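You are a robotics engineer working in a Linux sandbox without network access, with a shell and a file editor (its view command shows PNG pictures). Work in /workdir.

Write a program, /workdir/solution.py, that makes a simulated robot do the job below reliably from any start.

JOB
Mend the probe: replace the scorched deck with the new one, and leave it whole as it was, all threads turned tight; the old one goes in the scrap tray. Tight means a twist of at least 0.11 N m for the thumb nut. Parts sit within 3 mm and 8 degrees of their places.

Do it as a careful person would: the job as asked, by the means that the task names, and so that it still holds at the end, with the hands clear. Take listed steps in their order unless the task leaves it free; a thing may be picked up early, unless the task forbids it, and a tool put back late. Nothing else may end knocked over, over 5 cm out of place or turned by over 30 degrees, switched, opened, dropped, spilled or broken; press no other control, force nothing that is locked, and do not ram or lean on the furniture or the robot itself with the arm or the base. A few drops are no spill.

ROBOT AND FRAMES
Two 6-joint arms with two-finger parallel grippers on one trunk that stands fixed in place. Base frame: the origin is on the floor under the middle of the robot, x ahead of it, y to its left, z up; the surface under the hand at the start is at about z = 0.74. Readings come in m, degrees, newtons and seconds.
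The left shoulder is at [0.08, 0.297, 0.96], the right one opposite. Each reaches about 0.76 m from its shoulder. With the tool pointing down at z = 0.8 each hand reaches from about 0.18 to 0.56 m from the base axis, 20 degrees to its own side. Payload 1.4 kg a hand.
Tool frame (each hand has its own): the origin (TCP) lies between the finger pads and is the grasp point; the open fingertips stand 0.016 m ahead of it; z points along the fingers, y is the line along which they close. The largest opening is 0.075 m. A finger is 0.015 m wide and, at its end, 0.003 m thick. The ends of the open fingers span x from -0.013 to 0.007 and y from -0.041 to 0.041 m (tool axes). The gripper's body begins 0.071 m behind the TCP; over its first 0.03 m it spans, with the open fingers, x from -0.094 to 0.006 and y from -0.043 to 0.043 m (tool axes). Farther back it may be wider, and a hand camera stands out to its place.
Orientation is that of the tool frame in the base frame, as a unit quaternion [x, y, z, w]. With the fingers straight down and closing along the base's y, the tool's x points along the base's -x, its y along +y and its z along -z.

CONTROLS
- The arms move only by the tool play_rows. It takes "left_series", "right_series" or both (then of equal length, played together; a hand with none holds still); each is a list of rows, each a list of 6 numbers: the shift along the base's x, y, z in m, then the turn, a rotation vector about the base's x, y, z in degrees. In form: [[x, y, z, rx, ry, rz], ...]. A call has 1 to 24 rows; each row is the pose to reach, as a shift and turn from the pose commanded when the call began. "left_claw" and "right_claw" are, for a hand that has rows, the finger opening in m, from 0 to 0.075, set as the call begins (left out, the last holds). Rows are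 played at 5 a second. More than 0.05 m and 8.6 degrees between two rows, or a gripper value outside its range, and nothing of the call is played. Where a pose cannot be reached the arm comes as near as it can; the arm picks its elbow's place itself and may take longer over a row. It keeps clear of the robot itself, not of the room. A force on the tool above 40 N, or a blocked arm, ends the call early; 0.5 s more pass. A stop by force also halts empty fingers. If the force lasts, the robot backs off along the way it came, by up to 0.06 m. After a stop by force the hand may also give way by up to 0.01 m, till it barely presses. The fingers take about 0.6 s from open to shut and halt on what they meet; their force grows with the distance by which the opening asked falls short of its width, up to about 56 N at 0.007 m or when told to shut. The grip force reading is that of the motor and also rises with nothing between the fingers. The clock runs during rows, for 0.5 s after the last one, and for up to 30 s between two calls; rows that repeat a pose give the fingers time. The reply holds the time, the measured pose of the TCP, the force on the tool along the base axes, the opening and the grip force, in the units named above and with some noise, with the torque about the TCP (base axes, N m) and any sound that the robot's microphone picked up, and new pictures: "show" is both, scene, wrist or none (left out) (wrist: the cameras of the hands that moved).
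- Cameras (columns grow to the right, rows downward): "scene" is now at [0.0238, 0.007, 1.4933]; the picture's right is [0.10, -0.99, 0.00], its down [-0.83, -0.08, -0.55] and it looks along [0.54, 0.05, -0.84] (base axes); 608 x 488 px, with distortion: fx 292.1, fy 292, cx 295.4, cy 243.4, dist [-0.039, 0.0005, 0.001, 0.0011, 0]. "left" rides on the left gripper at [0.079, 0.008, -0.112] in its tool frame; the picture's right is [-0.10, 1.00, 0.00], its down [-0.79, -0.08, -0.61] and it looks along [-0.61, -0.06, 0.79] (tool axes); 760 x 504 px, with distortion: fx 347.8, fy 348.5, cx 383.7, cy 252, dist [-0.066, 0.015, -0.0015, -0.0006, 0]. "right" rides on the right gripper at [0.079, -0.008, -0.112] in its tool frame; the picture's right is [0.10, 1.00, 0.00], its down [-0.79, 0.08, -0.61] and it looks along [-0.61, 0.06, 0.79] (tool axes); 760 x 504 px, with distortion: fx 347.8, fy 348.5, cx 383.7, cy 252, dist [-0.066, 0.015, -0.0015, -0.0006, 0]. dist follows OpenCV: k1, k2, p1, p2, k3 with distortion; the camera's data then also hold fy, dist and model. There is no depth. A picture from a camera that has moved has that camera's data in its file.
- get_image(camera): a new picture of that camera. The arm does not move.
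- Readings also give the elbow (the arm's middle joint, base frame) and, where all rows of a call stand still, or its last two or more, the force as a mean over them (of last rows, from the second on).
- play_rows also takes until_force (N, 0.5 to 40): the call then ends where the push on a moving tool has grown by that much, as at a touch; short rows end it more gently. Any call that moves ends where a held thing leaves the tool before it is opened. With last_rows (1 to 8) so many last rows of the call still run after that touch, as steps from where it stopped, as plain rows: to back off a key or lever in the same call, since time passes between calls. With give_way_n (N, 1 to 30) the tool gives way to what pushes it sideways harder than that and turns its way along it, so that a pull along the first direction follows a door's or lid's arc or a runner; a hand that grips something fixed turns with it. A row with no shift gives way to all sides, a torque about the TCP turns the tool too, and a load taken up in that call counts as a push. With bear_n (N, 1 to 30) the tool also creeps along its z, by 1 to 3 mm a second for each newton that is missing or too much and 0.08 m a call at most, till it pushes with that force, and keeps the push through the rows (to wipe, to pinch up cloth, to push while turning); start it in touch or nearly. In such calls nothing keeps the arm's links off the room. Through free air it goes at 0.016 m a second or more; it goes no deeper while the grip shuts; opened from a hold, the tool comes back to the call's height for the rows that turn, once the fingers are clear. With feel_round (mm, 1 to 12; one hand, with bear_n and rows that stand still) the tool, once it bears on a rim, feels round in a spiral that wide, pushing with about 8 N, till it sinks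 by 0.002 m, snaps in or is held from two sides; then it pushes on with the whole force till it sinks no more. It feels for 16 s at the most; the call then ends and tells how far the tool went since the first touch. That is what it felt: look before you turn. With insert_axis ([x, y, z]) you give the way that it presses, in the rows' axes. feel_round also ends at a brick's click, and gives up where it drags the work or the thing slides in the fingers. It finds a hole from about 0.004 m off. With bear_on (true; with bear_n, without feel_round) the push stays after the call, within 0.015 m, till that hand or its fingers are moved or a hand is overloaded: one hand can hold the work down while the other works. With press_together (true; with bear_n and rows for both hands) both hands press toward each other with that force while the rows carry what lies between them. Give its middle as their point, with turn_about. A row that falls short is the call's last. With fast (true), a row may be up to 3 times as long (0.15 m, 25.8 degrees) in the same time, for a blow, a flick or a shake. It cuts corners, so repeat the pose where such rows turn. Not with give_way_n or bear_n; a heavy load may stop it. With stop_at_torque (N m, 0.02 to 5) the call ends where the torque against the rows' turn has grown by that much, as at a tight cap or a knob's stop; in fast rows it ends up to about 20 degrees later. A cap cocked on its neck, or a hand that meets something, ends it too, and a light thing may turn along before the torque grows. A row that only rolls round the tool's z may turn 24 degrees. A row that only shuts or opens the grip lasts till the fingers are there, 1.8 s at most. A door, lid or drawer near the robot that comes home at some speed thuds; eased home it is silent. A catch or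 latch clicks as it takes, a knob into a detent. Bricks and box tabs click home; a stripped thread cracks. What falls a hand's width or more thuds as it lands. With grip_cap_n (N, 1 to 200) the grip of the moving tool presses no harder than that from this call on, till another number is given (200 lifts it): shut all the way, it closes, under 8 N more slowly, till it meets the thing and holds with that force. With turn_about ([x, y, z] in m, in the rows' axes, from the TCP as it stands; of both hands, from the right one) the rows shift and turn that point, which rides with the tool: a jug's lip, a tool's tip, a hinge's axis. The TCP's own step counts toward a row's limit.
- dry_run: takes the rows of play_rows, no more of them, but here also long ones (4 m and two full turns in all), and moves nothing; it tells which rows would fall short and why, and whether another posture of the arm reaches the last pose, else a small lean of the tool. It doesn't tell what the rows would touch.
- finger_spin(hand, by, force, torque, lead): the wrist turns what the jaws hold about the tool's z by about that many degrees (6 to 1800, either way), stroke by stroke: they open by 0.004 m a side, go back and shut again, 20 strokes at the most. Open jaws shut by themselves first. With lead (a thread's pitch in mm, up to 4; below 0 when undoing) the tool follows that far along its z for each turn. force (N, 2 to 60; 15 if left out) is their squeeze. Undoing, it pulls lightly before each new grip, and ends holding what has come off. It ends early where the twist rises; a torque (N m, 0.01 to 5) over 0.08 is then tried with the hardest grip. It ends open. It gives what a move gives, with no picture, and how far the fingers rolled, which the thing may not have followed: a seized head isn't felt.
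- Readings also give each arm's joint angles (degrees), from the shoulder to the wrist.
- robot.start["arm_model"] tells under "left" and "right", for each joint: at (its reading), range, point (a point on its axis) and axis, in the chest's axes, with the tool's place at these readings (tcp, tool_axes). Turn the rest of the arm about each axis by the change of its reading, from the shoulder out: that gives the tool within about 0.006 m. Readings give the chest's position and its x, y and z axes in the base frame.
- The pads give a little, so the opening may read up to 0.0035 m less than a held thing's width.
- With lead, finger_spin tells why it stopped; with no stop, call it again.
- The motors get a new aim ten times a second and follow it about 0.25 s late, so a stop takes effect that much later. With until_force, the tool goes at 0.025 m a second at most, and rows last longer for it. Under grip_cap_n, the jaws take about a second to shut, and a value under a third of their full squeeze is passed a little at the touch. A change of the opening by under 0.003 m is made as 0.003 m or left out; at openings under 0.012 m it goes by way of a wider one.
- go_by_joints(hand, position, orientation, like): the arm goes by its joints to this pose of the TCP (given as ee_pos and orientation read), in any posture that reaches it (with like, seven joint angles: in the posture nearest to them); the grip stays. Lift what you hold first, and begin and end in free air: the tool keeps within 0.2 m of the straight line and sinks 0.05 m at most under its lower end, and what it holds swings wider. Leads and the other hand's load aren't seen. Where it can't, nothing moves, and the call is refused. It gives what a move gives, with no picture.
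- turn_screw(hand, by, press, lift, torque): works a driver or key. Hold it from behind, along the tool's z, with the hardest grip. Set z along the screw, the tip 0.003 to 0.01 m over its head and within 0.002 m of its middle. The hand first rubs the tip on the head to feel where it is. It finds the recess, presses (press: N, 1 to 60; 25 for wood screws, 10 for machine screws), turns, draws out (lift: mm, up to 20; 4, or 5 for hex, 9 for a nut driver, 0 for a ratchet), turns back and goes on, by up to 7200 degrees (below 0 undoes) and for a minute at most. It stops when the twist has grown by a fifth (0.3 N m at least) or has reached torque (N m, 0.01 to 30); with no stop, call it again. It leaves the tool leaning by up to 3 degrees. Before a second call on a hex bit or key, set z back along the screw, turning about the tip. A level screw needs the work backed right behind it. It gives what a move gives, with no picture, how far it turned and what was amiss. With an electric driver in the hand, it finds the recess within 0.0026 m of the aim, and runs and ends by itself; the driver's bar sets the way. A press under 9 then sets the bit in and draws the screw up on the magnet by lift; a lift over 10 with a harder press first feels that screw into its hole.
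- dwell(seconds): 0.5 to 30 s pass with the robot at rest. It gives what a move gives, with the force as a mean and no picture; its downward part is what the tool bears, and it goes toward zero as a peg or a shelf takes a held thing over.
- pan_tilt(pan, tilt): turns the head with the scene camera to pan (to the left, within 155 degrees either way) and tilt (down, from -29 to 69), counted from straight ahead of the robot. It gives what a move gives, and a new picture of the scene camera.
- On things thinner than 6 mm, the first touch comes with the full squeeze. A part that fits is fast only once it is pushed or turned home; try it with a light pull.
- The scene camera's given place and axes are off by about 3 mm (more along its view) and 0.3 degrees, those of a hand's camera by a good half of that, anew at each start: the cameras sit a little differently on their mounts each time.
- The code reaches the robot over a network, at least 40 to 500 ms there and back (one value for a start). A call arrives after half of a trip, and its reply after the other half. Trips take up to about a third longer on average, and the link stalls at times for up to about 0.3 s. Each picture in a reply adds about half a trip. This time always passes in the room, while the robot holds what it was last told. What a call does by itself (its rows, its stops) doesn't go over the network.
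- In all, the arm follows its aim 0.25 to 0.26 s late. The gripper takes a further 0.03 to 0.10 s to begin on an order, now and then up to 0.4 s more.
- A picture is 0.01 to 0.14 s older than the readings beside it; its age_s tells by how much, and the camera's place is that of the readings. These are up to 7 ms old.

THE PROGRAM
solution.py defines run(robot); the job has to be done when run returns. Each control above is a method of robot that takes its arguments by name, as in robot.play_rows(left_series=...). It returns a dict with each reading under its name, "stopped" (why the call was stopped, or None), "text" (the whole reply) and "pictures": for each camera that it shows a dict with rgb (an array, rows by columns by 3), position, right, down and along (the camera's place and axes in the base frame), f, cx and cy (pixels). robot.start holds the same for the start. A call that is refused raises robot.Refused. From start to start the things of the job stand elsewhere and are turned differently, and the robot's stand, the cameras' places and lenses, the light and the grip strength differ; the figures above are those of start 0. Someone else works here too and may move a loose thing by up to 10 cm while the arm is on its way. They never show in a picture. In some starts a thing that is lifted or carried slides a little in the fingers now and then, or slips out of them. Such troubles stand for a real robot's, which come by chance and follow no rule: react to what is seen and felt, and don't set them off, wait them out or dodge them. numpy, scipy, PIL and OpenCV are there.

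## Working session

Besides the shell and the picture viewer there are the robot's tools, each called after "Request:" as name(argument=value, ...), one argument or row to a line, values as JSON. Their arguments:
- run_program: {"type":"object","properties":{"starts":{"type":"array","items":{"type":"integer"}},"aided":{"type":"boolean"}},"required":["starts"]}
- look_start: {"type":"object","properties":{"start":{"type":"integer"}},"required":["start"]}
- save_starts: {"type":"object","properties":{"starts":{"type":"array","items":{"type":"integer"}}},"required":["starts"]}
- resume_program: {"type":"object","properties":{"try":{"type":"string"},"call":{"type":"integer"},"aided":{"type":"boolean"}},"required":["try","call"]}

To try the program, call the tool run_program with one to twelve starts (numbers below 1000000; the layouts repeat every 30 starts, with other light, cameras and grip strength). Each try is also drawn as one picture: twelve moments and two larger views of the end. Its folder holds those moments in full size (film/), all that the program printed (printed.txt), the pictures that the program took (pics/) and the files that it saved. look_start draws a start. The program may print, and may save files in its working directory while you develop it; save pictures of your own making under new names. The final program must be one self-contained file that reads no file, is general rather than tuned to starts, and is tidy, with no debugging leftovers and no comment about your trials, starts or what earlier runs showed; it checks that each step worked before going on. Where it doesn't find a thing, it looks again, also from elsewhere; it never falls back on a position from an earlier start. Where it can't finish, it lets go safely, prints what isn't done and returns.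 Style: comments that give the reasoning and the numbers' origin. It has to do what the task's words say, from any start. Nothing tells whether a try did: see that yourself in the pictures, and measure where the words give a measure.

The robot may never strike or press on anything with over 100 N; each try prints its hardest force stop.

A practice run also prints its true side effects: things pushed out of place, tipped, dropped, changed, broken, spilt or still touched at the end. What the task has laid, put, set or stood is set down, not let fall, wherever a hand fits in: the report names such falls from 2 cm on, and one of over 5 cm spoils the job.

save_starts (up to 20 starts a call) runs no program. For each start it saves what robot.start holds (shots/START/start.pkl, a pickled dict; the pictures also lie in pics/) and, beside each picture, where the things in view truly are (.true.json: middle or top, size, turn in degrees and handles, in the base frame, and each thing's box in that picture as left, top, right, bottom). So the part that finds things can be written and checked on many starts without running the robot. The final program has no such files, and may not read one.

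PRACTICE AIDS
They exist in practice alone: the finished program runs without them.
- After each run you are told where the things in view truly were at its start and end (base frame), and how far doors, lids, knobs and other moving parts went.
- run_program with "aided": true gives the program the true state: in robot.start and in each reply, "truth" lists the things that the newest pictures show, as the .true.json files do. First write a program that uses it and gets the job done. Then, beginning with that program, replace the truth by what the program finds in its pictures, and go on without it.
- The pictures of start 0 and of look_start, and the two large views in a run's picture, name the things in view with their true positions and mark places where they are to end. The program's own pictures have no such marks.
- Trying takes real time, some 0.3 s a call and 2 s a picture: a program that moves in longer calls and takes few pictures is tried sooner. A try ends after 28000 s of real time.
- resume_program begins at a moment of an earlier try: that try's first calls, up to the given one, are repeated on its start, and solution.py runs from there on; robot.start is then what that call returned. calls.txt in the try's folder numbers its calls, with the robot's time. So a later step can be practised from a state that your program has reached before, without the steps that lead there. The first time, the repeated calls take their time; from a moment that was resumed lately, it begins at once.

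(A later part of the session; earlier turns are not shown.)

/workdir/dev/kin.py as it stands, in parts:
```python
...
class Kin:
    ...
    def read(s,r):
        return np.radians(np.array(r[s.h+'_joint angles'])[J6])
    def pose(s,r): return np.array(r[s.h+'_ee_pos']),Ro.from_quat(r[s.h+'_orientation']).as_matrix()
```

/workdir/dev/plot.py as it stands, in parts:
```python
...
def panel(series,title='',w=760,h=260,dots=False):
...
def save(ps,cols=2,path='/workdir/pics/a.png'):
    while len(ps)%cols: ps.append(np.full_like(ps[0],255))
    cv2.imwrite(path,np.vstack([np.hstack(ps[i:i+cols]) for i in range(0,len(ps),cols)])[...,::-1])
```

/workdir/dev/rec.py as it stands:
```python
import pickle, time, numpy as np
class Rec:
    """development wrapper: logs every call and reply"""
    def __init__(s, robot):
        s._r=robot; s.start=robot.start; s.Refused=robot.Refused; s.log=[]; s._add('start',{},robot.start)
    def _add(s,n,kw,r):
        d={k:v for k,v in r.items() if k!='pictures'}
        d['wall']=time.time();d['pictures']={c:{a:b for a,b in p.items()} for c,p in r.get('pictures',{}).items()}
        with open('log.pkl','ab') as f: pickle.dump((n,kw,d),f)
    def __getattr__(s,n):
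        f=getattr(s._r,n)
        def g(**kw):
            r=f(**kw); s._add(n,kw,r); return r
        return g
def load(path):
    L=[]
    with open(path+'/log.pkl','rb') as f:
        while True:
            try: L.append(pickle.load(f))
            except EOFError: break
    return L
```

Request:
run_program(
  starts=[4,9],
)

```text
start 4: the program ran to its end; ended at 124 s after 60 calls; force stops 0; side effects: none; picture: runs/010_start4/film.png
truly, at the start (base frame, m): probe base middle [0.494, 0.092, 0.802], turned -41.0 degrees; new deck middle [0.502, 0.2, 0.749], turned -144.0 degrees; camera deck middle [0.494, 0.092, 0.797], turned -41.0 degrees; compass deck middle [0.494, 0.092, 0.815], turned -41.0 degrees; radio deck middle [0.494, 0.092, 0.833], turned -41.0 degrees; probe shell middle [0.494, 0.092, 0.806], turned -41.0 degrees; probe lid middle [0.494, 0.092, 0.847], turned -41.0 degrees; thumb nut middle [0.494, 0.092, 0.859], turned -41.0 degrees; scorched deck middle [0.494, 0.092, 0.779], turned -41.0 degrees; scrap tray top [0.46, -0.069, 0.744], turned -82.0 degrees; scrap tray middle [0.46, -0.069, 0.752], turned -82.0 degrees
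truly, at the end (base frame, m): probe base middle [0.494, 0.092, 0.802], turned -41.0 degrees; new deck middle [0.502, 0.2, 0.749], turned -144.0 degrees; camera deck middle [0.494, 0.092, 0.797], turned -41.0 degrees; compass deck middle [0.494, 0.092, 0.815], turned -41.0 degrees; radio deck middle [0.494, 0.092, 0.833], turned -41.0 degrees; probe shell middle [0.494, 0.092, 0.806], turned -41.0 degrees; probe lid middle [0.494, 0.092, 0.847], turned -41.0 degrees; thumb nut middle [0.494, 0.092, 0.859], turned -41.0 degrees; scorched deck middle [0.494, 0.092, 0.779], turned -41.0 degrees; scrap tray top [0.46, -0.069, 0.744], turned -82.0 degrees; scrap tray middle [0.46, -0.069, 0.752], turned -82.0 degrees; main spar middle [0.64, 0.397, 0.759], turned 0.0 degrees; servo rib middle [0.568, 0.494, 0.761], turned -90.0 degrees; rear spar middle [0.64, 0.433, 0.758], turned 0.0 degrees; spar rest middle [0.64, 0.415, 0.747], turned 0.0 degrees; wing rib middle [0.567, 0.547, 0.76], turned -90.0 degrees
7.4] [-0.05, -0.14, 0.01] []
[0.3629, 0.2953, 0.7528] [0.3, 1.5, 16.8] [-0.08, -0.06, 0.07] []
0.03 [0.4221, 0.2963, 0.7667] [-0.4, -0.6, 1.5] [-0.02, 0.02, -0.02] []
0.04 [0.4225, 0.2964, 0.7563] [0.2, 0.1, 1.6] [-0.02, 0.06, -0.02] []
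0.05 [0.4221, 0.2967, 0.7528] [-1.4, -0.1, 6.0] [0.12, 0.04, -0.01] []
0.06 [0.4221, 0.2964, 0.7522] [-2.2, -0.8, 11.9] [0.1, 0.0, -0.03] []
[0.4221, 0.2947, 0.7521] [-1.8, 0.7, 10.9] [0.11, 0.04, -0.05] []
[0.4225, 0.2949, 0.7519] [-2.5, 1.2, 13.3] [-0.03, -0.03, 0.02] []
[0.4214, 0.2978, 0.7516] [-0.4, -0.1, 12.4] [0.12, 0.03, 0.04] []
[0.4225, 0.2949, 0.7519] [-1.1, 2.3, 12.9] [0.09, -0.02, -0.03] []
[0.4218, 0.2984, 0.7518] [-1.2, -1.1, 13.1] [0.07, 0.1, -0.01] []
[0.4221, 0.2957, 0.7519] [-0.5, 0.9, 13.6] [-0.04, 0.0, 0.05] []
[0.4218, 0.2965, 0.7522] [-0.5, 0.7, 10.7] [0.09, 0.1, -0.03] []
[0.4226, 0.2951, 0.7522] [-1.6, 1.9, 12.5] [0.05, -0.05, 0.02] []
[0.4224, 0.2954, 0.752] [-3.0, 1.4, 12.4] [0.03, 0.0, -0.02] []
[0.4222, 0.2952, 0.7521] [0.7, 0.9, 11.8] [0.0, 0.05, 0.06] []
[0.4224, 0.2963, 0.752] [-1.9, 0.2, 10.7] [0.11, 0.06, -0.06] []
[0.4223, 0.2975, 0.752] [-2.0, -0.7, 9.3] [0.09, 0.02, 0.02] []
[0.4225, 0.2946, 0.7522] [0.6, 2.9, 13.1] [0.01, 0.05, 0.1] []
[0.4224, 0.2948, 0.7519] [-2.6, 1.2, 12.8] [0.14, 0.07, 0.0] []
0.03 [0.3217, 0.2782, 0.764] [0.1, 0.2, 1.0] [-0.01, 0.07, 0.03] []
0.04 [0.3214, 0.2783, 0.7566] [0.0, 0.1, 5.9] [-0.02, 0.06, 0.05] []
0.05 [0.3214, 0.2784, 0.7557] [-2.0, -1.1, 15.2] [-0.01, 0.07, 0.0] []
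0.06 [0.3214, 0.2789, 0.7549] [-3.3, -1.5, 25.4] [-0.02, 0.15, 0.01] []
[0.3212, 0.277, 0.755] [-1.0, -0.8, 21.9] [-0.06, 0.07, 0.14] []
[0.3214, 0.2788, 0.7551] [-0.1, -2.2, 22.4] [-0.24, 0.02, -0.02] []
[0.3219, 0.2788, 0.7552] [-2.0, -2.2, 23.3] [-0.29, -0.02, 0.07] []
[0.3216, 0.2782, 0.7546] [-0.7, -3.5, 27.0] [-0.1, 0.01, -0.11] []
[0.3215, 0.2778, 0.7548] [0.1, -1.7, 23.3] [0.02, 0.05, -0.15] []
[0.3221, 0.2783, 0.7552] [-1.9, -1.6, 24.6] [-0.23, 0.07, 0.02] []
[0.3216, 0.2784, 0.7548] [-2.0, -3.1, 25.9] [-0.22, -0.01, -0.1] []
[0.3216, 0.2787, 0.7548] [-1.9, -2.6, 22.4] [0.07, 0.07, 0.0] []
[0.3217, 0.2791, 0.7554] [0.6, -3.3, 23.5] [-0.28, 0.05, 0.09] []
[0.3217, 0.2796, 0.7551] [-0.2, -5.0, 22.8] [0.07, 0.21, 0.03] []
[0.3217, 0.2785, 0.7551] [-0.2, -1.2, 20.9] [-0.09, 0.17, -0.06] []
[0.3214, 0.279, 0.7549] [-1.4, -2.7, 22.1] [-0.1, 0.04, -0.12] []
[0.3216, 0.28, 0.7549] [-0.6, -4.2, 26.5] [-0.16, 0.02, 0.15] []
[0.3218, 0.278, 0.7548] [-1.1, -1.1, 22.7] [-0.18, 0.02, 0.16] []

start 9: the program ran to its end; ended at 111 s after 60 calls; force stops 0; side effects: none; picture: runs/010_start9/film.png
truly, at the start (base frame, m): probe base middle [0.539, 0.153, 0.802], turned -121.0 degrees; new deck middle [0.567, 0.047, 0.749], turned -49.0 degrees; camera deck middle [0.539, 0.153, 0.797], turned -121.0 degrees; compass deck middle [0.539, 0.153, 0.815], turned -121.0 degrees; radio deck middle [0.539, 0.153, 0.833], turned -121.0 degrees; probe shell middle [0.539, 0.153, 0.806], turned -121.0 degrees; probe lid middle [0.539, 0.153, 0.847], turned -121.0 degrees; thumb nut middle [0.539, 0.153, 0.859], turned -121.0 degrees; scorched deck middle [0.539, 0.153, 0.779], turned -121.0 degrees; scrap tray top [0.566, -0.081, 0.744], turned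 -176.0 degrees; scrap tray middle [0.566, -0.081, 0.752], turned -176.0 degrees; main spar middle [0.64, 0.397, 0.759], turned 0.0 degrees; rear spar middle [0.64, 0.433, 0.758], turned 0.0 degrees; servo rib middle [0.568, 0.494, 0.761], turned -90.0 degrees; spar rest middle [0.64, 0.415, 0.747], turned 0.0 degrees
truly, at the end (base frame, m): probe base middle [0.539, 0.153, 0.802], turned -121.0 degrees; new deck middle [0.567, 0.047, 0.749], turned -49.0 degrees; camera deck middle [0.539, 0.153, 0.797], turned -121.0 degrees; compass deck middle [0.539, 0.153, 0.815], turned -121.0 degrees; radio deck middle [0.539, 0.153, 0.833], turned -121.0 degrees; probe shell middle [0.539, 0.153, 0.806], turned -121.0 degrees; probe lid middle [0.539, 0.153, 0.847], turned -121.0 degrees; thumb nut middle [0.539, 0.153, 0.859], turned -121.0 degrees; scorched deck middle [0.539, 0.153, 0.779], turned -121.0 degrees; scrap tray top [0.566, -0.081, 0.744], turned -176.0 degrees; main spar middle [0.64, 0.397, 0.759], turned 0.0 degrees; servo rib middle [0.568, 0.494, 0.761], turned -90.0 degrees; rear spar middle [0.64, 0.433, 0.758], turned 0.0 degrees; spar rest middle [0.64, 0.415, 0.747], turned 0.0 degrees; wing rib middle [0.567, 0.547, 0.76], turned -90.0 degrees; rib holder middle [0.572, 0.555, 0.748], turned -90.0 degrees

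[0.3624, 0.297, 0.7546] [-0.2, 1.0, 17.6] [-0.04, 0.11, 0.05] []
0.03 [0.4226, 0.2987, 0.7655] [1.1, -0.6, 1.8] [-0.01, 0.01, -0.02] []
0.04 [0.4218, 0.2992, 0.756] [-1.0, 0.6, 0.5] [-0.02, 0.03, -0.03] []
0.05 [0.422, 0.2991, 0.7549] [-0.5, 0.8, 9.1] [0.04, 0.08, -0.01] []
0.06 [0.422, 0.299, 0.7545] [-1.8, 0.6, 11.7] [0.03, 0.1, -0.07] []
[0.4217, 0.2974, 0.7547] [-1.1, 0.8, 11.8] [0.03, 0.09, -0.11] []
[0.422, 0.2981, 0.7545] [-2.9, 0.7, 14.9] [-0.09, -0.01, -0.03] []
[0.4217, 0.3, 0.7543] [0.4, 0.2, 14.8] [0.01, 0.09, 0.02] []
[0.4221, 0.2978, 0.7544] [-2.7, 3.5, 13.9] [0.0, 0.06, -0.06] []
[0.4224, 0.3006, 0.7544] [-2.9, -1.5, 14.8] [-0.04, 0.07, 0.11] []
[0.4223, 0.2982, 0.7543] [-1.5, 2.8, 16.6] [-0.09, 0.04, 0.06] []
[0.4221, 0.2979, 0.7546] [-0.2, 1.2, 13.9] [0.02, 0.08, -0.1] []
[0.4225, 0.2977, 0.7545] [-3.3, 1.9, 13.6] [-0.09, 0.02, -0.04] []
[0.4224, 0.2979, 0.7544] [-3.6, 1.4, 14.7] [-0.07, -0.01, -0.01] []
[0.4222, 0.2977, 0.7545] [-0.8, 1.2, 13.5] [-0.11, 0.06, 0.05] []
[0.4222, 0.2984, 0.7546] [-0.4, 0.7, 11.7] [0.02, 0.09, -0.07] []
[0.4222, 0.2993, 0.7548] [-1.0, 1.4, 12.0] [0.08, 0.03, -0.04] []
[0.4224, 0.2975, 0.7547] [-1.8, 4.2, 13.7] [-0.08, 0.12, 0.03] []
[0.4222, 0.2975, 0.7546] [-1.8, 1.5, 14.4] [0.03, 0.13, -0.08] []
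0.03 [0.3219, 0.2785, 0.7634] [0.4, -0.2, 1.4] [-0.01, 0.01, 0.02] []
0.04 [0.3223, 0.2778, 0.7545] [0.7, -0.3, 5.4] [-0.04, 0.0, -0.01] []
0.05 [0.3222, 0.2781, 0.754] [-2.0, -1.7, 14.6] [0.01, 0.05, 0.01] []
0.06 [0.3219, 0.2787, 0.7533] [-4.0, -3.4, 25.1] [-0.08, -0.01, 0.05] []
[0.3222, 0.2778, 0.7535] [-2.9, -1.3, 23.0] [-0.22, -0.13, 0.03] []
[0.322, 0.2791, 0.754] [-2.4, -3.3, 21.7] [-0.18, -0.06, -0.07] []
[0.3228, 0.2787, 0.7537] [-3.5, -2.6, 22.2] [-0.19, -0.09, 0.0] []
[0.3223, 0.2784, 0.7533] [-2.0, -3.0, 26.6] [-0.17, -0.06, -0.12] []
[0.3217, 0.278, 0.7535] [0.2, -0.6, 23.6] [-0.1, -0.01, -0.07] []
[0.3227, 0.2786, 0.7536] [-3.6, -2.5, 25.6] [-0.18, -0.08, 0.01] []
[0.3222, 0.2784, 0.7536] [-1.1, -2.9, 25.1] [-0.16, 0.02, -0.07] []
[0.3222, 0.2785, 0.7536] [-2.1, -2.5, 22.5] [-0.07, -0.09, -0.06] []
[0.3226, 0.2793, 0.7537] [-1.4, -3.9, 21.6] [-0.19, 0.0, 0.02] []
[0.3226, 0.2793, 0.7535] [-0.6, -5.2, 22.3] [-0.14, -0.03, -0.05] []
[0.3219, 0.2786, 0.7535] [-1.4, -1.0, 21.2] [-0.15, 0.04, -0.03] []
[0.3217, 0.279, 0.7535] [-2.3, -3.3, 22.1] [-0.13, -0.09, -0.12] []
[0.3223, 0.2796, 0.7533] [-3.8, -4.2, 27.6] [-0.26, -0.08, -0.01] []
[0.3221, 0.2785, 0.7533] [-3.5, -1.5, 23.1] [-0.23, -0.09, -0.01] []
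```

```bash
cd /workdir; cat > dev/t4.py <<'E'
import sys;sys.path.insert(0,'dev')
from rec import *;from kin import *;from plot import *
np.set_printoptions(precision=2,suppress=True,linewidth=180)
ps=[[] for j in range(6)]
for run in sys.argv[1:]:
  L=load(run);K=Kin(L[0][2],'left');print('wall',L[-1][2]['wall']-L[0][2]['wall'],len(L),L[-1][2]['time_s'])
  p,R=K.pose(L[0][2]);q=K.read(L[0][2]);T=[];E=[]
  for n,kw,r in L[1:]:
    d=np.array(kw['left_series'][-1]);p=p+d[:3];R=rot(np.radians(d[3:]))@R
    q=K.ik(p,R,q);pm,Rm=K.pose(r);qm=K.ik(pm,Rm,q);J=K.fk(qm)[2]
    T.append(J.T@np.r_[r.get('left_mean force',r['left_force']),r['left_ft_torque']]);E.append(q-qm)
  T,E=map(np.array,(T,E))
  for j in range(6):
    a=np.polyfit(E[:,j],T[:,j],1);print(j,a,np.std(T[:,j]-np.polyval(a,E[:,j])));ps[j].append((np.degrees(E[:,j]),T[:,j]))
save([panel(p,'j%d'%j,dots=True) for j,p in enumerate(ps)])
E
python3 dev/t4.py runs/010_start4 runs/010_start9
```

```text
wall 91.07070088386536 61 123.8
0 [-60.29  -0.07] 0.18919711037440023
1 [-71.38  -0.15] 0.6504226937419036
2 [-75.18  -0.07] 0.3011141245738589
3 [-8.39  0.07] 0.27021399103757093
4 [-8.66  0.08] 0.14787674701059683
5 [-5.98 -0.01] 0.03893691474172529
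wall 82.89822149276733 61 111.2
0 [-59.31  -0.03] 0.22991317708203876
1 [-70.48  -0.25] 0.5681716152558443
2 [-68.48  -0.11] 0.3795215041114675
3 [-10.64   0.05] 0.28830743847262585
4 [-7.51 -0.04] 0.1308001290734206
5 [-6.73 -0.01] 0.05311594924198099
```

View /workdir/pics/a.png

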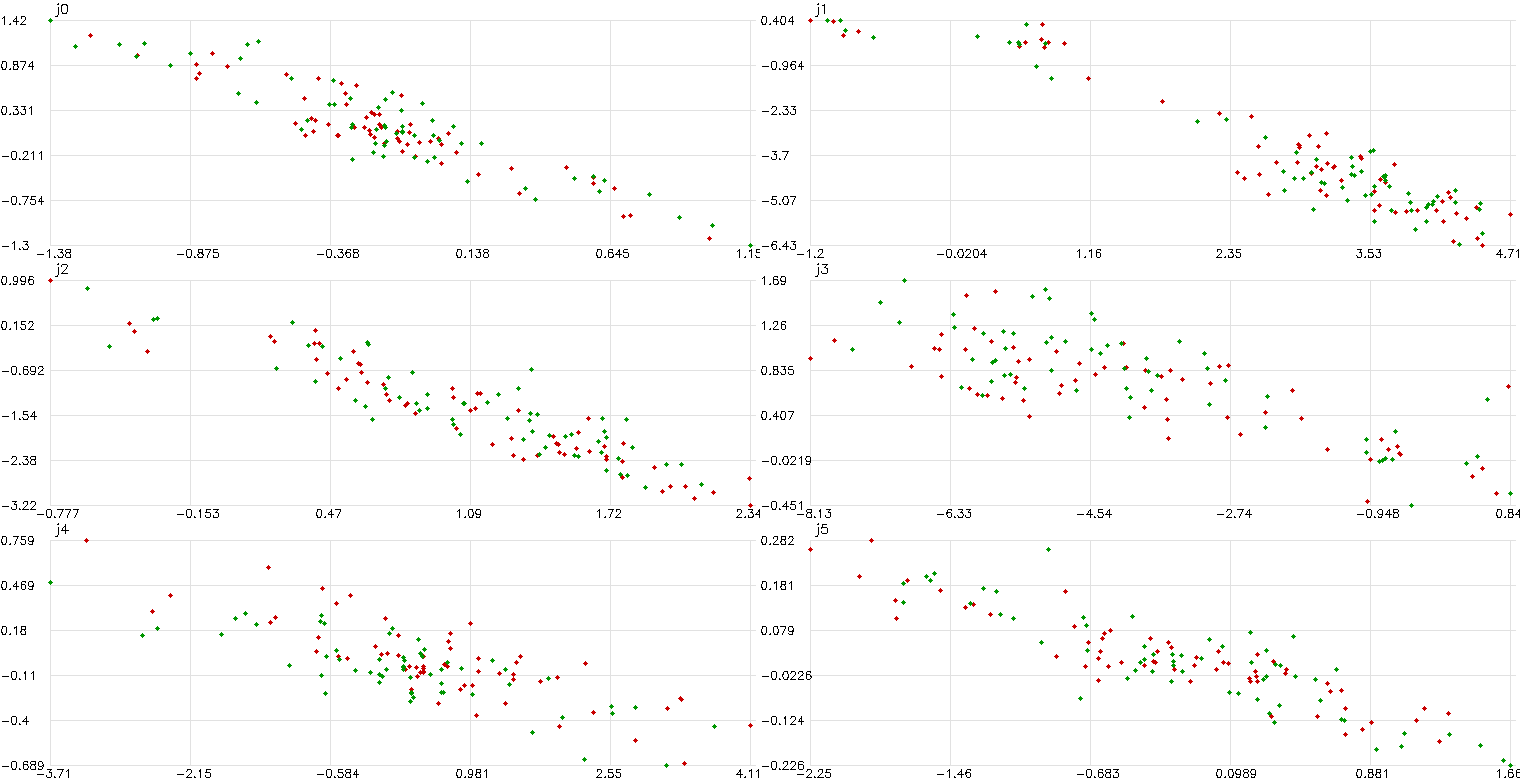

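```bash
cd /workdir && ls -la . dev runs | head -80 && cat dev/kin.py dev/cam.py
```

```text
.:
total 40
drwxr-xr-x  7 agent agent 4096 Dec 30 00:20 .
drwxr-xr-x 22 root  root  4096 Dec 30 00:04 ..
drwxr-xr-x  3 agent agent 4096 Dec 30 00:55 dev
-rw-r--r--  1 agent agent  425 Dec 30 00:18 mont.py
drwxr-xr-x  2 agent agent 4096 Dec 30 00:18 pics
drwxr-xr-x 13 agent agent 4096 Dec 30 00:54 runs
drwxr-xr-x 42 agent agent 4096 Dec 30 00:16 shots
-rw-r--r--  1 agent agent 1065 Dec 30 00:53 solution.py
drwxr-xr-x  3 agent agent 4096 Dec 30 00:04 start0
-rw-r--r--  1 agent agent  756 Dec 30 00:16 tab.py

dev:
total 76
drwxr-xr-x 3 agent agent 4096 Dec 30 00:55 .
drwxr-xr-x 7 agent agent 4096 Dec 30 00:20 ..
drwxr-xr-x 2 agent agent 4096 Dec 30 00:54 __pycache__
-rw-r--r-- 1 agent agent 1743 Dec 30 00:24 arm.py
-rw-r--r-- 1 agent agent 1164 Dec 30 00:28 cam.py
-rw-r--r-- 1 agent agent 1709 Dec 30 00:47 exp.py
-rw-r--r-- 1 agent agent 1456 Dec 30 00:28 fing.py
-rw-r--r-- 1 agent agent 5731 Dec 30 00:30 fit.py
-rw-r--r-- 1 agent agent 5292 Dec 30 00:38 hand.py
-rw-r--r-- 1 agent agent 1355 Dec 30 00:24 kin.py
-rw-r--r-- 1 agent agent 1360 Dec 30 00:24 plot.py
-rw-r--r-- 1 agent agent  808 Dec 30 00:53 rec.py
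-rw-r--r-- 1 agent agent 1363 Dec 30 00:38 state.pkl
-rw-r--r-- 1 agent agent  876 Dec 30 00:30 t1.py
-rw-r--r-- 1 agent agent 1796 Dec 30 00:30 t2.py
-rw-r--r-- 1 agent agent 2980 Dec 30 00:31 t3.py
-rw-r--r-- 1 agent agent  856 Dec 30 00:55 t4.py

runs:
total 52
drwxr-xr-x 13 agent agent 4096 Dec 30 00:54 .
drwxr-xr-x  7 agent agent 4096 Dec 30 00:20 ..
drwxr-xr-x  3 agent agent 4096 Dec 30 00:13 002_start1
drwxr-xr-x  4 agent agent 4096 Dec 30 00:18 004_start0
drwxr-xr-x  4 agent agent 4096 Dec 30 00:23 005_start0
drwxr-xr-x  4 agent agent 4096 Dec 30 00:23 005_start1
drwxr-xr-x  4 agent agent 4096 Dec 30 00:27 006_start26
drwxr-xr-x  4 agent agent 4096 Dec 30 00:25 006_start28
drwxr-xr-x  4 agent agent 4096 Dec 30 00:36 007_start3
drwxr-xr-x  4 agent agent 4096 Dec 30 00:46 008_start26
drwxr-xr-x  4 agent agent 4096 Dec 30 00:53 009_start26
drwxr-xr-x  4 agent agent 4096 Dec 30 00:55 010_start4
drwxr-xr-x  4 agent agent 4096 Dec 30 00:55 010_start9
import numpy as np
from scipy.spatial.transform import Rotation as Ro
def rot(v): return Ro.from_rotvec(v).as_matrix()
def vec(R): return Ro.from_matrix(R).as_rotvec()
J6=[0,1,3,4,5,6]
class Kin:
    def __init__(s,start,h):
        m=start['arm_model'][h]; s.h=h
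        s.q0=np.radians(np.array(m['at'])[J6]); s.pt=np.array(m['point'])[J6]+[0,0,.96]; a=np.array(m['axis'])[J6]; s.ax=a/np.linalg.norm(a,axis=1)[:,None]
        s.p0=np.array(m['tcp'])+[0,0,.96]; s.R0=Ro.from_matrix(np.array(m['tool_axes']).T).as_matrix(); s.rng=np.radians(np.array(m['range'])[J6])
    def fk(s,q):
        R=np.eye(3);t=np.zeros(3);A=[];P=[]
        for i in range(6):
            A.append(R@s.ax[i]);P.append(R@s.pt[i]+t)
            Q=rot(s.ax[i]*(q[i]-s.q0[i])); t=t+R@(s.pt[i]-Q@s.pt[i]); R=R@Q
        p=R@s.p0+t;A=np.array(A);P=np.array(P)
        return p,R@s.R0,np.vstack([np.cross(A,p-P).T,A.T])
    def ik(s,p,R,q):
        q=np.array(q,float)
        for _ in range(30):
            p1,R1,J=s.fk(q);e=np.r_[p-p1,vec(R@R1.T)]
            if np.abs(e).max()<1e-7:break
            d=np.linalg.solve(J.T@J+1e-6*np.eye(6),J.T@e);q+=d*min(1,0.4/np.abs(d).max())
        return q
    def read(s,r):
        return np.radians(np.array(r[s.h+'_joint angles'])[J6])
    def pose(s,r): return np.array(r[s.h+'_ee_pos']),Ro.from_quat(r[s.h+'_orientation']).as_matrix()
import numpy as np, cv2
from kin import rot,vec
class View:
    def __init__(s,pic):
        s.rgb=pic['rgb']; s.img=s.rgb.astype(np.float32)
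        s.K=np.array([[pic['f'],0,pic['cx']],[0,pic.get('fy',pic['f']),pic['cy']],[0,0,1.]]); s.dist=np.array(pic.get('dist',np.zeros(5)),float)
        u,_,vt=np.linalg.svd(np.c_[pic['right'],pic['down'],pic['along']]); s.R=u@vt; s.t=np.array(pic['position'],float)
    def px(s,P):
        P=np.asarray(P,float); x=P[...,0]/P[...,2];y=P[...,1]/P[...,2];r=x*x+y*y;k1,k2,p1,p2,k3=s.dist
        g=1+r*(k1+r*(k2+r*k3))
        return np.stack([(x*g+2*p1*x*y+p2*(r+2*x*x))*s.K[0,0]+s.K[0,2],(y*g+p1*(r+2*y*y)+2*p2*x*y)*s.K[1,1]+s.K[1,2]],-1)
    def ray(s,uv):
        uv=np.asarray(uv,float); n=cv2.undistortPointsIter(uv.reshape(-1,1,2),s.K,s.dist,None,None,(3,20,1e-9)).reshape(uv.shape)
        return np.concatenate([n,np.ones(uv.shape[:-1]+(1,))],-1)
    def at(s,uv,img=None):
        uv=np.asarray(uv,np.float32); m=uv.reshape(-1,uv.shape[-2],2)
        o=cv2.remap(s.img if img is None else img,m[...,0],m[...,1],cv2.INTER_LINEAR,borderMode=cv2.BORDER_REPLICATE)
        return o.reshape(uv.shape[:-1]+o.shape[2:])
```

```bash
cd /workdir && cat dev/fit.py
```

```text
import numpy as np, cv2
from scipy.ndimage import gaussian_filter1d
from kin import rot,vec
unit=lambda v:v/np.linalg.norm(v,axis=-1,keepdims=True)
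def frame(a,e):
    e1=unit(e-a*(e@a)); return np.c_[e1,np.cross(a,e1),a]
def hidden(P,eye,solids):
    """P, eye in body frame; solids (x,y,r,z0,z1)"""
    d=eye-P;h=np.zeros(len(P),bool)
    for x,y,r,z0,z1 in solids:
        o=P[:,:2]-[x,y];A=(d[:,:2]**2).sum(1);B=(o*d[:,:2]).sum(1);C=(o*o).sum(1)-(r-2e-4)**2
        D=B*B-A*C;s=np.sqrt(np.maximum(D,0));t0=(-B-s)/A;t1=(-B+s)/A
        u=(z0+2e-4-P[:,2])/d[:,2];w=(z1-2e-4-P[:,2])/d[:,2]
        h|=(D>0)&(np.maximum(np.maximum(t0,np.minimum(u,w)),0)<np.minimum(np.minimum(t1,np.maximum(u,w)),1))
    return h
def outline(model,eye,gap):
    P=[];T=[];G=[]
    for k,(kind,x,y,r,z0,z1,sign) in enumerate(model['edges']):
        if kind=='ring':
            n=max(12,int(2*np.pi*r/gap));a=np.arange(n)*2*np.pi/n
            p=np.c_[x+r*np.cos(a),y+r*np.sin(a),np.full(n,z0)];t=np.c_[-np.sin(a),np.cos(a),0*a]*np.sign(eye[2]-z0)
        else:
            o=eye[:2]-[x,y];D=np.linalg.norm(o)
            if D<r*1.2: continue
            n=max(2,int((z1-z0)*D/np.linalg.norm(eye-[x,y,z0])/gap));z=z0+(np.arange(n)+.5)/n*(z1-z0);p=[];t=[]
            for s in (1,-1):
                a=np.arctan2(o[1],o[0])+s*np.arccos(r/D)
                p.append(np.c_[np.full(n,x+r*np.cos(a)),np.full(n,y+r*np.sin(a)),z]);t.append(np.tile([0,0,s*1.],(n,1)))
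            p=np.vstack(p);t=np.vstack(t)
        P.append(p);T.append(t);G.append(np.full(len(p),k))
    P,T,G=np.vstack(P),np.vstack(T),np.concatenate(G);ok=~hidden(P,eye,model['solids'])
    return P[ok],T[ok],G[ok]
def search(v,uv,n,L,signs):
    s=np.arange(-L-2,L+2.01,.5);t=np.c_[-n[:,1],n[:,0]]
    prof=sum(v.at(uv[:,None]+n[:,None]*s[:,None]+t[:,None]*k) for k in (-1,0,1))/3
    g=gaussian_filter1d(prof,1.6,axis=1,order=1)[:,4:-4]*2
    e=np.linalg.norm(g,axis=2)
    has=np.abs(signs).sum(1)>0
    e=np.where(has[:,None],np.maximum(-(g*signs[:,None]).sum(2),0),e)
    return s[4:-4],e
def peaks(s,e,mid,sig):
    w=np.sqrt(e)*np.exp(-.5*((s-mid[:,None])/sig)**2);pk=np.zeros_like(e,bool);pk[:,1:-1]=(e[:,1:-1]>=e[:,:-2])&(e[:,1:-1]>e[:,2:])
    i=np.clip((w*pk).argmax(1),1,len(s)-2);k=np.arange(len(e));a,b,c=e[k,i-1],e[k,i],e[k,i+1]
    return s[i]+.5*np.clip(.5*(a-c)/np.minimum(a-2*b+c,-1e-6),-1,1),b*pk[k,i]
def measure(v,model,c,R,L,mask=None):
    eye=-R.T@c;P,T,G=outline(model,eye,2.5*np.linalg.norm(c)/v.K[0,0]);Q=P@R.T;X=Q+c;uv=v.px(X)
    t=unit(v.px(X+1e-4*T@R.T)-uv);n=np.c_[-t[:,1],t[:,0]]
    H,W=v.rgb.shape[:2];ok=(uv>3).all(1)&(uv<[W-4,H-4]).all(1)&(X[:,2]>.02)
    if mask is not None: ok&=v.at(uv[None],mask)[0]<.01
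    Q,X,uv,n,G=Q[ok],X[ok],uv[ok],n[ok],G[ok]
    g=np.stack([((v.px(X+1e-5*e)-uv)*n).sum(1)/1e-5 for e in np.eye(3)],1)
    J=np.c_[g,np.cross(Q,g)]
    signs=np.array([e[6] for e in model['edges']],float)[G]
    return uv,n,J,G,search(v,uv,n,L,signs)
def refine(J,s,e,x,W,x0,ks):
    for k in ks:
        d,b=peaks(s,e,J@x,1.2*k);r=d-J@x
        w=b*b/(b*b+16)/(1+(r/k)**2)**2
        H=J.T@(J*w[:,None]);x=np.linalg.solve(H+W,J.T@(w*d)+W@x0)
    return x,d-J@x,w,b,H
def consensus(J,s,e,W,x0,n=1500):
    rng=np.random.default_rng(0);pk=np.zeros_like(e);pk[:,1:-1]=e[:,1:-1]*((e[:,1:-1]>=e[:,:-2])&(e[:,1:-1]>e[:,2:]))
    pr=(pk**2/(pk**2+36))**2+1e-9;pick=rng.choice(pr.size,(n,6),p=(pr/pr.sum()).ravel());i,j=np.divmod(pick,len(s))
    A=J[i];X=np.linalg.solve(A.transpose(0,2,1)@A+W,(A.transpose(0,2,1)@s[j][...,None])+(W@x0)[:,None])[...,0]
    sat=e*e/(e*e+25)
    def score(X):
        k=np.round((X@J.T-s[0])*2).astype(int);ok=(k>=0)&(k<len(s))
        return (sat[np.arange(len(J)),np.clip(k,0,len(s)-1)]*ok).sum(1)-((X-x0)@W*(X-x0)).sum(1)
    X=np.array([refine(J,s,e,x,W,x0,(2,1.2,.8))[0] for x in np.vstack([X[np.argsort(-score(X))[:12]],x0*0])])
    return X[score(X).argmax()]
def fit(v,model,c,R,sp=.01,sa=np.radians(4),mask=None,reach=(12,5)):
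    c0,R0=c.copy(),R.copy();W=np.diag([sp**-2]*3+[sa**-2]*3)
    for L in tuple(reach)+(0,0):
        uv,n,J,G,(s,e)=measure(v,model,c,R,max(L,3),mask);x0=np.r_[c0-c,vec(R0@R.T)]
        if L: x=consensus(J,s,e,W,x0)
        else: x,r,w,b,H=refine(J,s,e,np.zeros(6),W*.25,x0,(1,.7,.5,.5))
        c=c+x[:3];R=rot(x[3:])@R
    return dict(c=c,R=R,H=H,r=r,w=w,b=b,G=G,uv=uv+n*(J@x)[:,None],n=n,good=np.mean((np.abs(r)<.8)&(b>3)))
def draw(v,f,z=4,pad=15):
    uv=f['uv'];x0,y0=np.maximum(uv.min(0)-pad,0).astype(int);x1,y1=(uv.max(0)+pad).astype(int)
    im=cv2.resize(np.clip((v.rgb[y0:y1,x0:x1]/255.)**.7*255,0,255).astype(np.uint8),None,fx=z,fy=z,interpolation=cv2.INTER_CUBIC)
    for p,r,b in zip(uv,f['r'],f['b']):
        cv2.circle(im,tuple(np.round((p-[x0,y0]+.5)*z-.5).astype(int).tolist()),1,(0,255,255) if abs(r)<.8 and b>3 else (255,0,255),-1)
    return im
def tile(ims,cols,path='/workdir/pics/a.png'):
    w=max(i.shape[1] for i in ims);h=max(i.shape[0] for i in ims);W=np.zeros((h*((len(ims)+cols-1)//cols),w*cols,3),np.uint8)
    for k,i in enumerate(ims): W[k//cols*h:k//cols*h+i.shape[0],k%cols*w:k%cols*w+i.shape[1]]=i
    cv2.imwrite(path,W[...,::-1])
ANY=(0,0,0);RED=(.82,-.41,-.41);DARK=(-.58,-.58,-.58);LIGHT=(.58,.58,.58)
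PROBE=dict(solids=[(0,0,.029,0,.112),(0,0,.012,.112,.126)],
  edges=[('ring',0,0,.029,0,0,DARK),('side',0,0,.029,0,.03,DARK),('ring',0,0,.029,.102,0,RED),('side',0,0,.029,.102,.112,RED),('ring',0,0,.029,.112,0,ANY),('ring',0,0,.012,.126,0,LIGHT)])
def red_blob(v):
    I=cv2.GaussianBlur(v.img,(0,0),1);m=((I[...,0]>1.9*I[...,1])&(I[...,0]>1.9*I[...,2])&(I[...,0]>40)).astype(np.uint8)
    n,lab,st,ce=cv2.connectedComponentsWithStats(m);return [(st[i,4],st[i,:2]+st[i,2:4]/2-.5,st[i,2:4]) for i in range(1,n) if st[i,4]>200]
```

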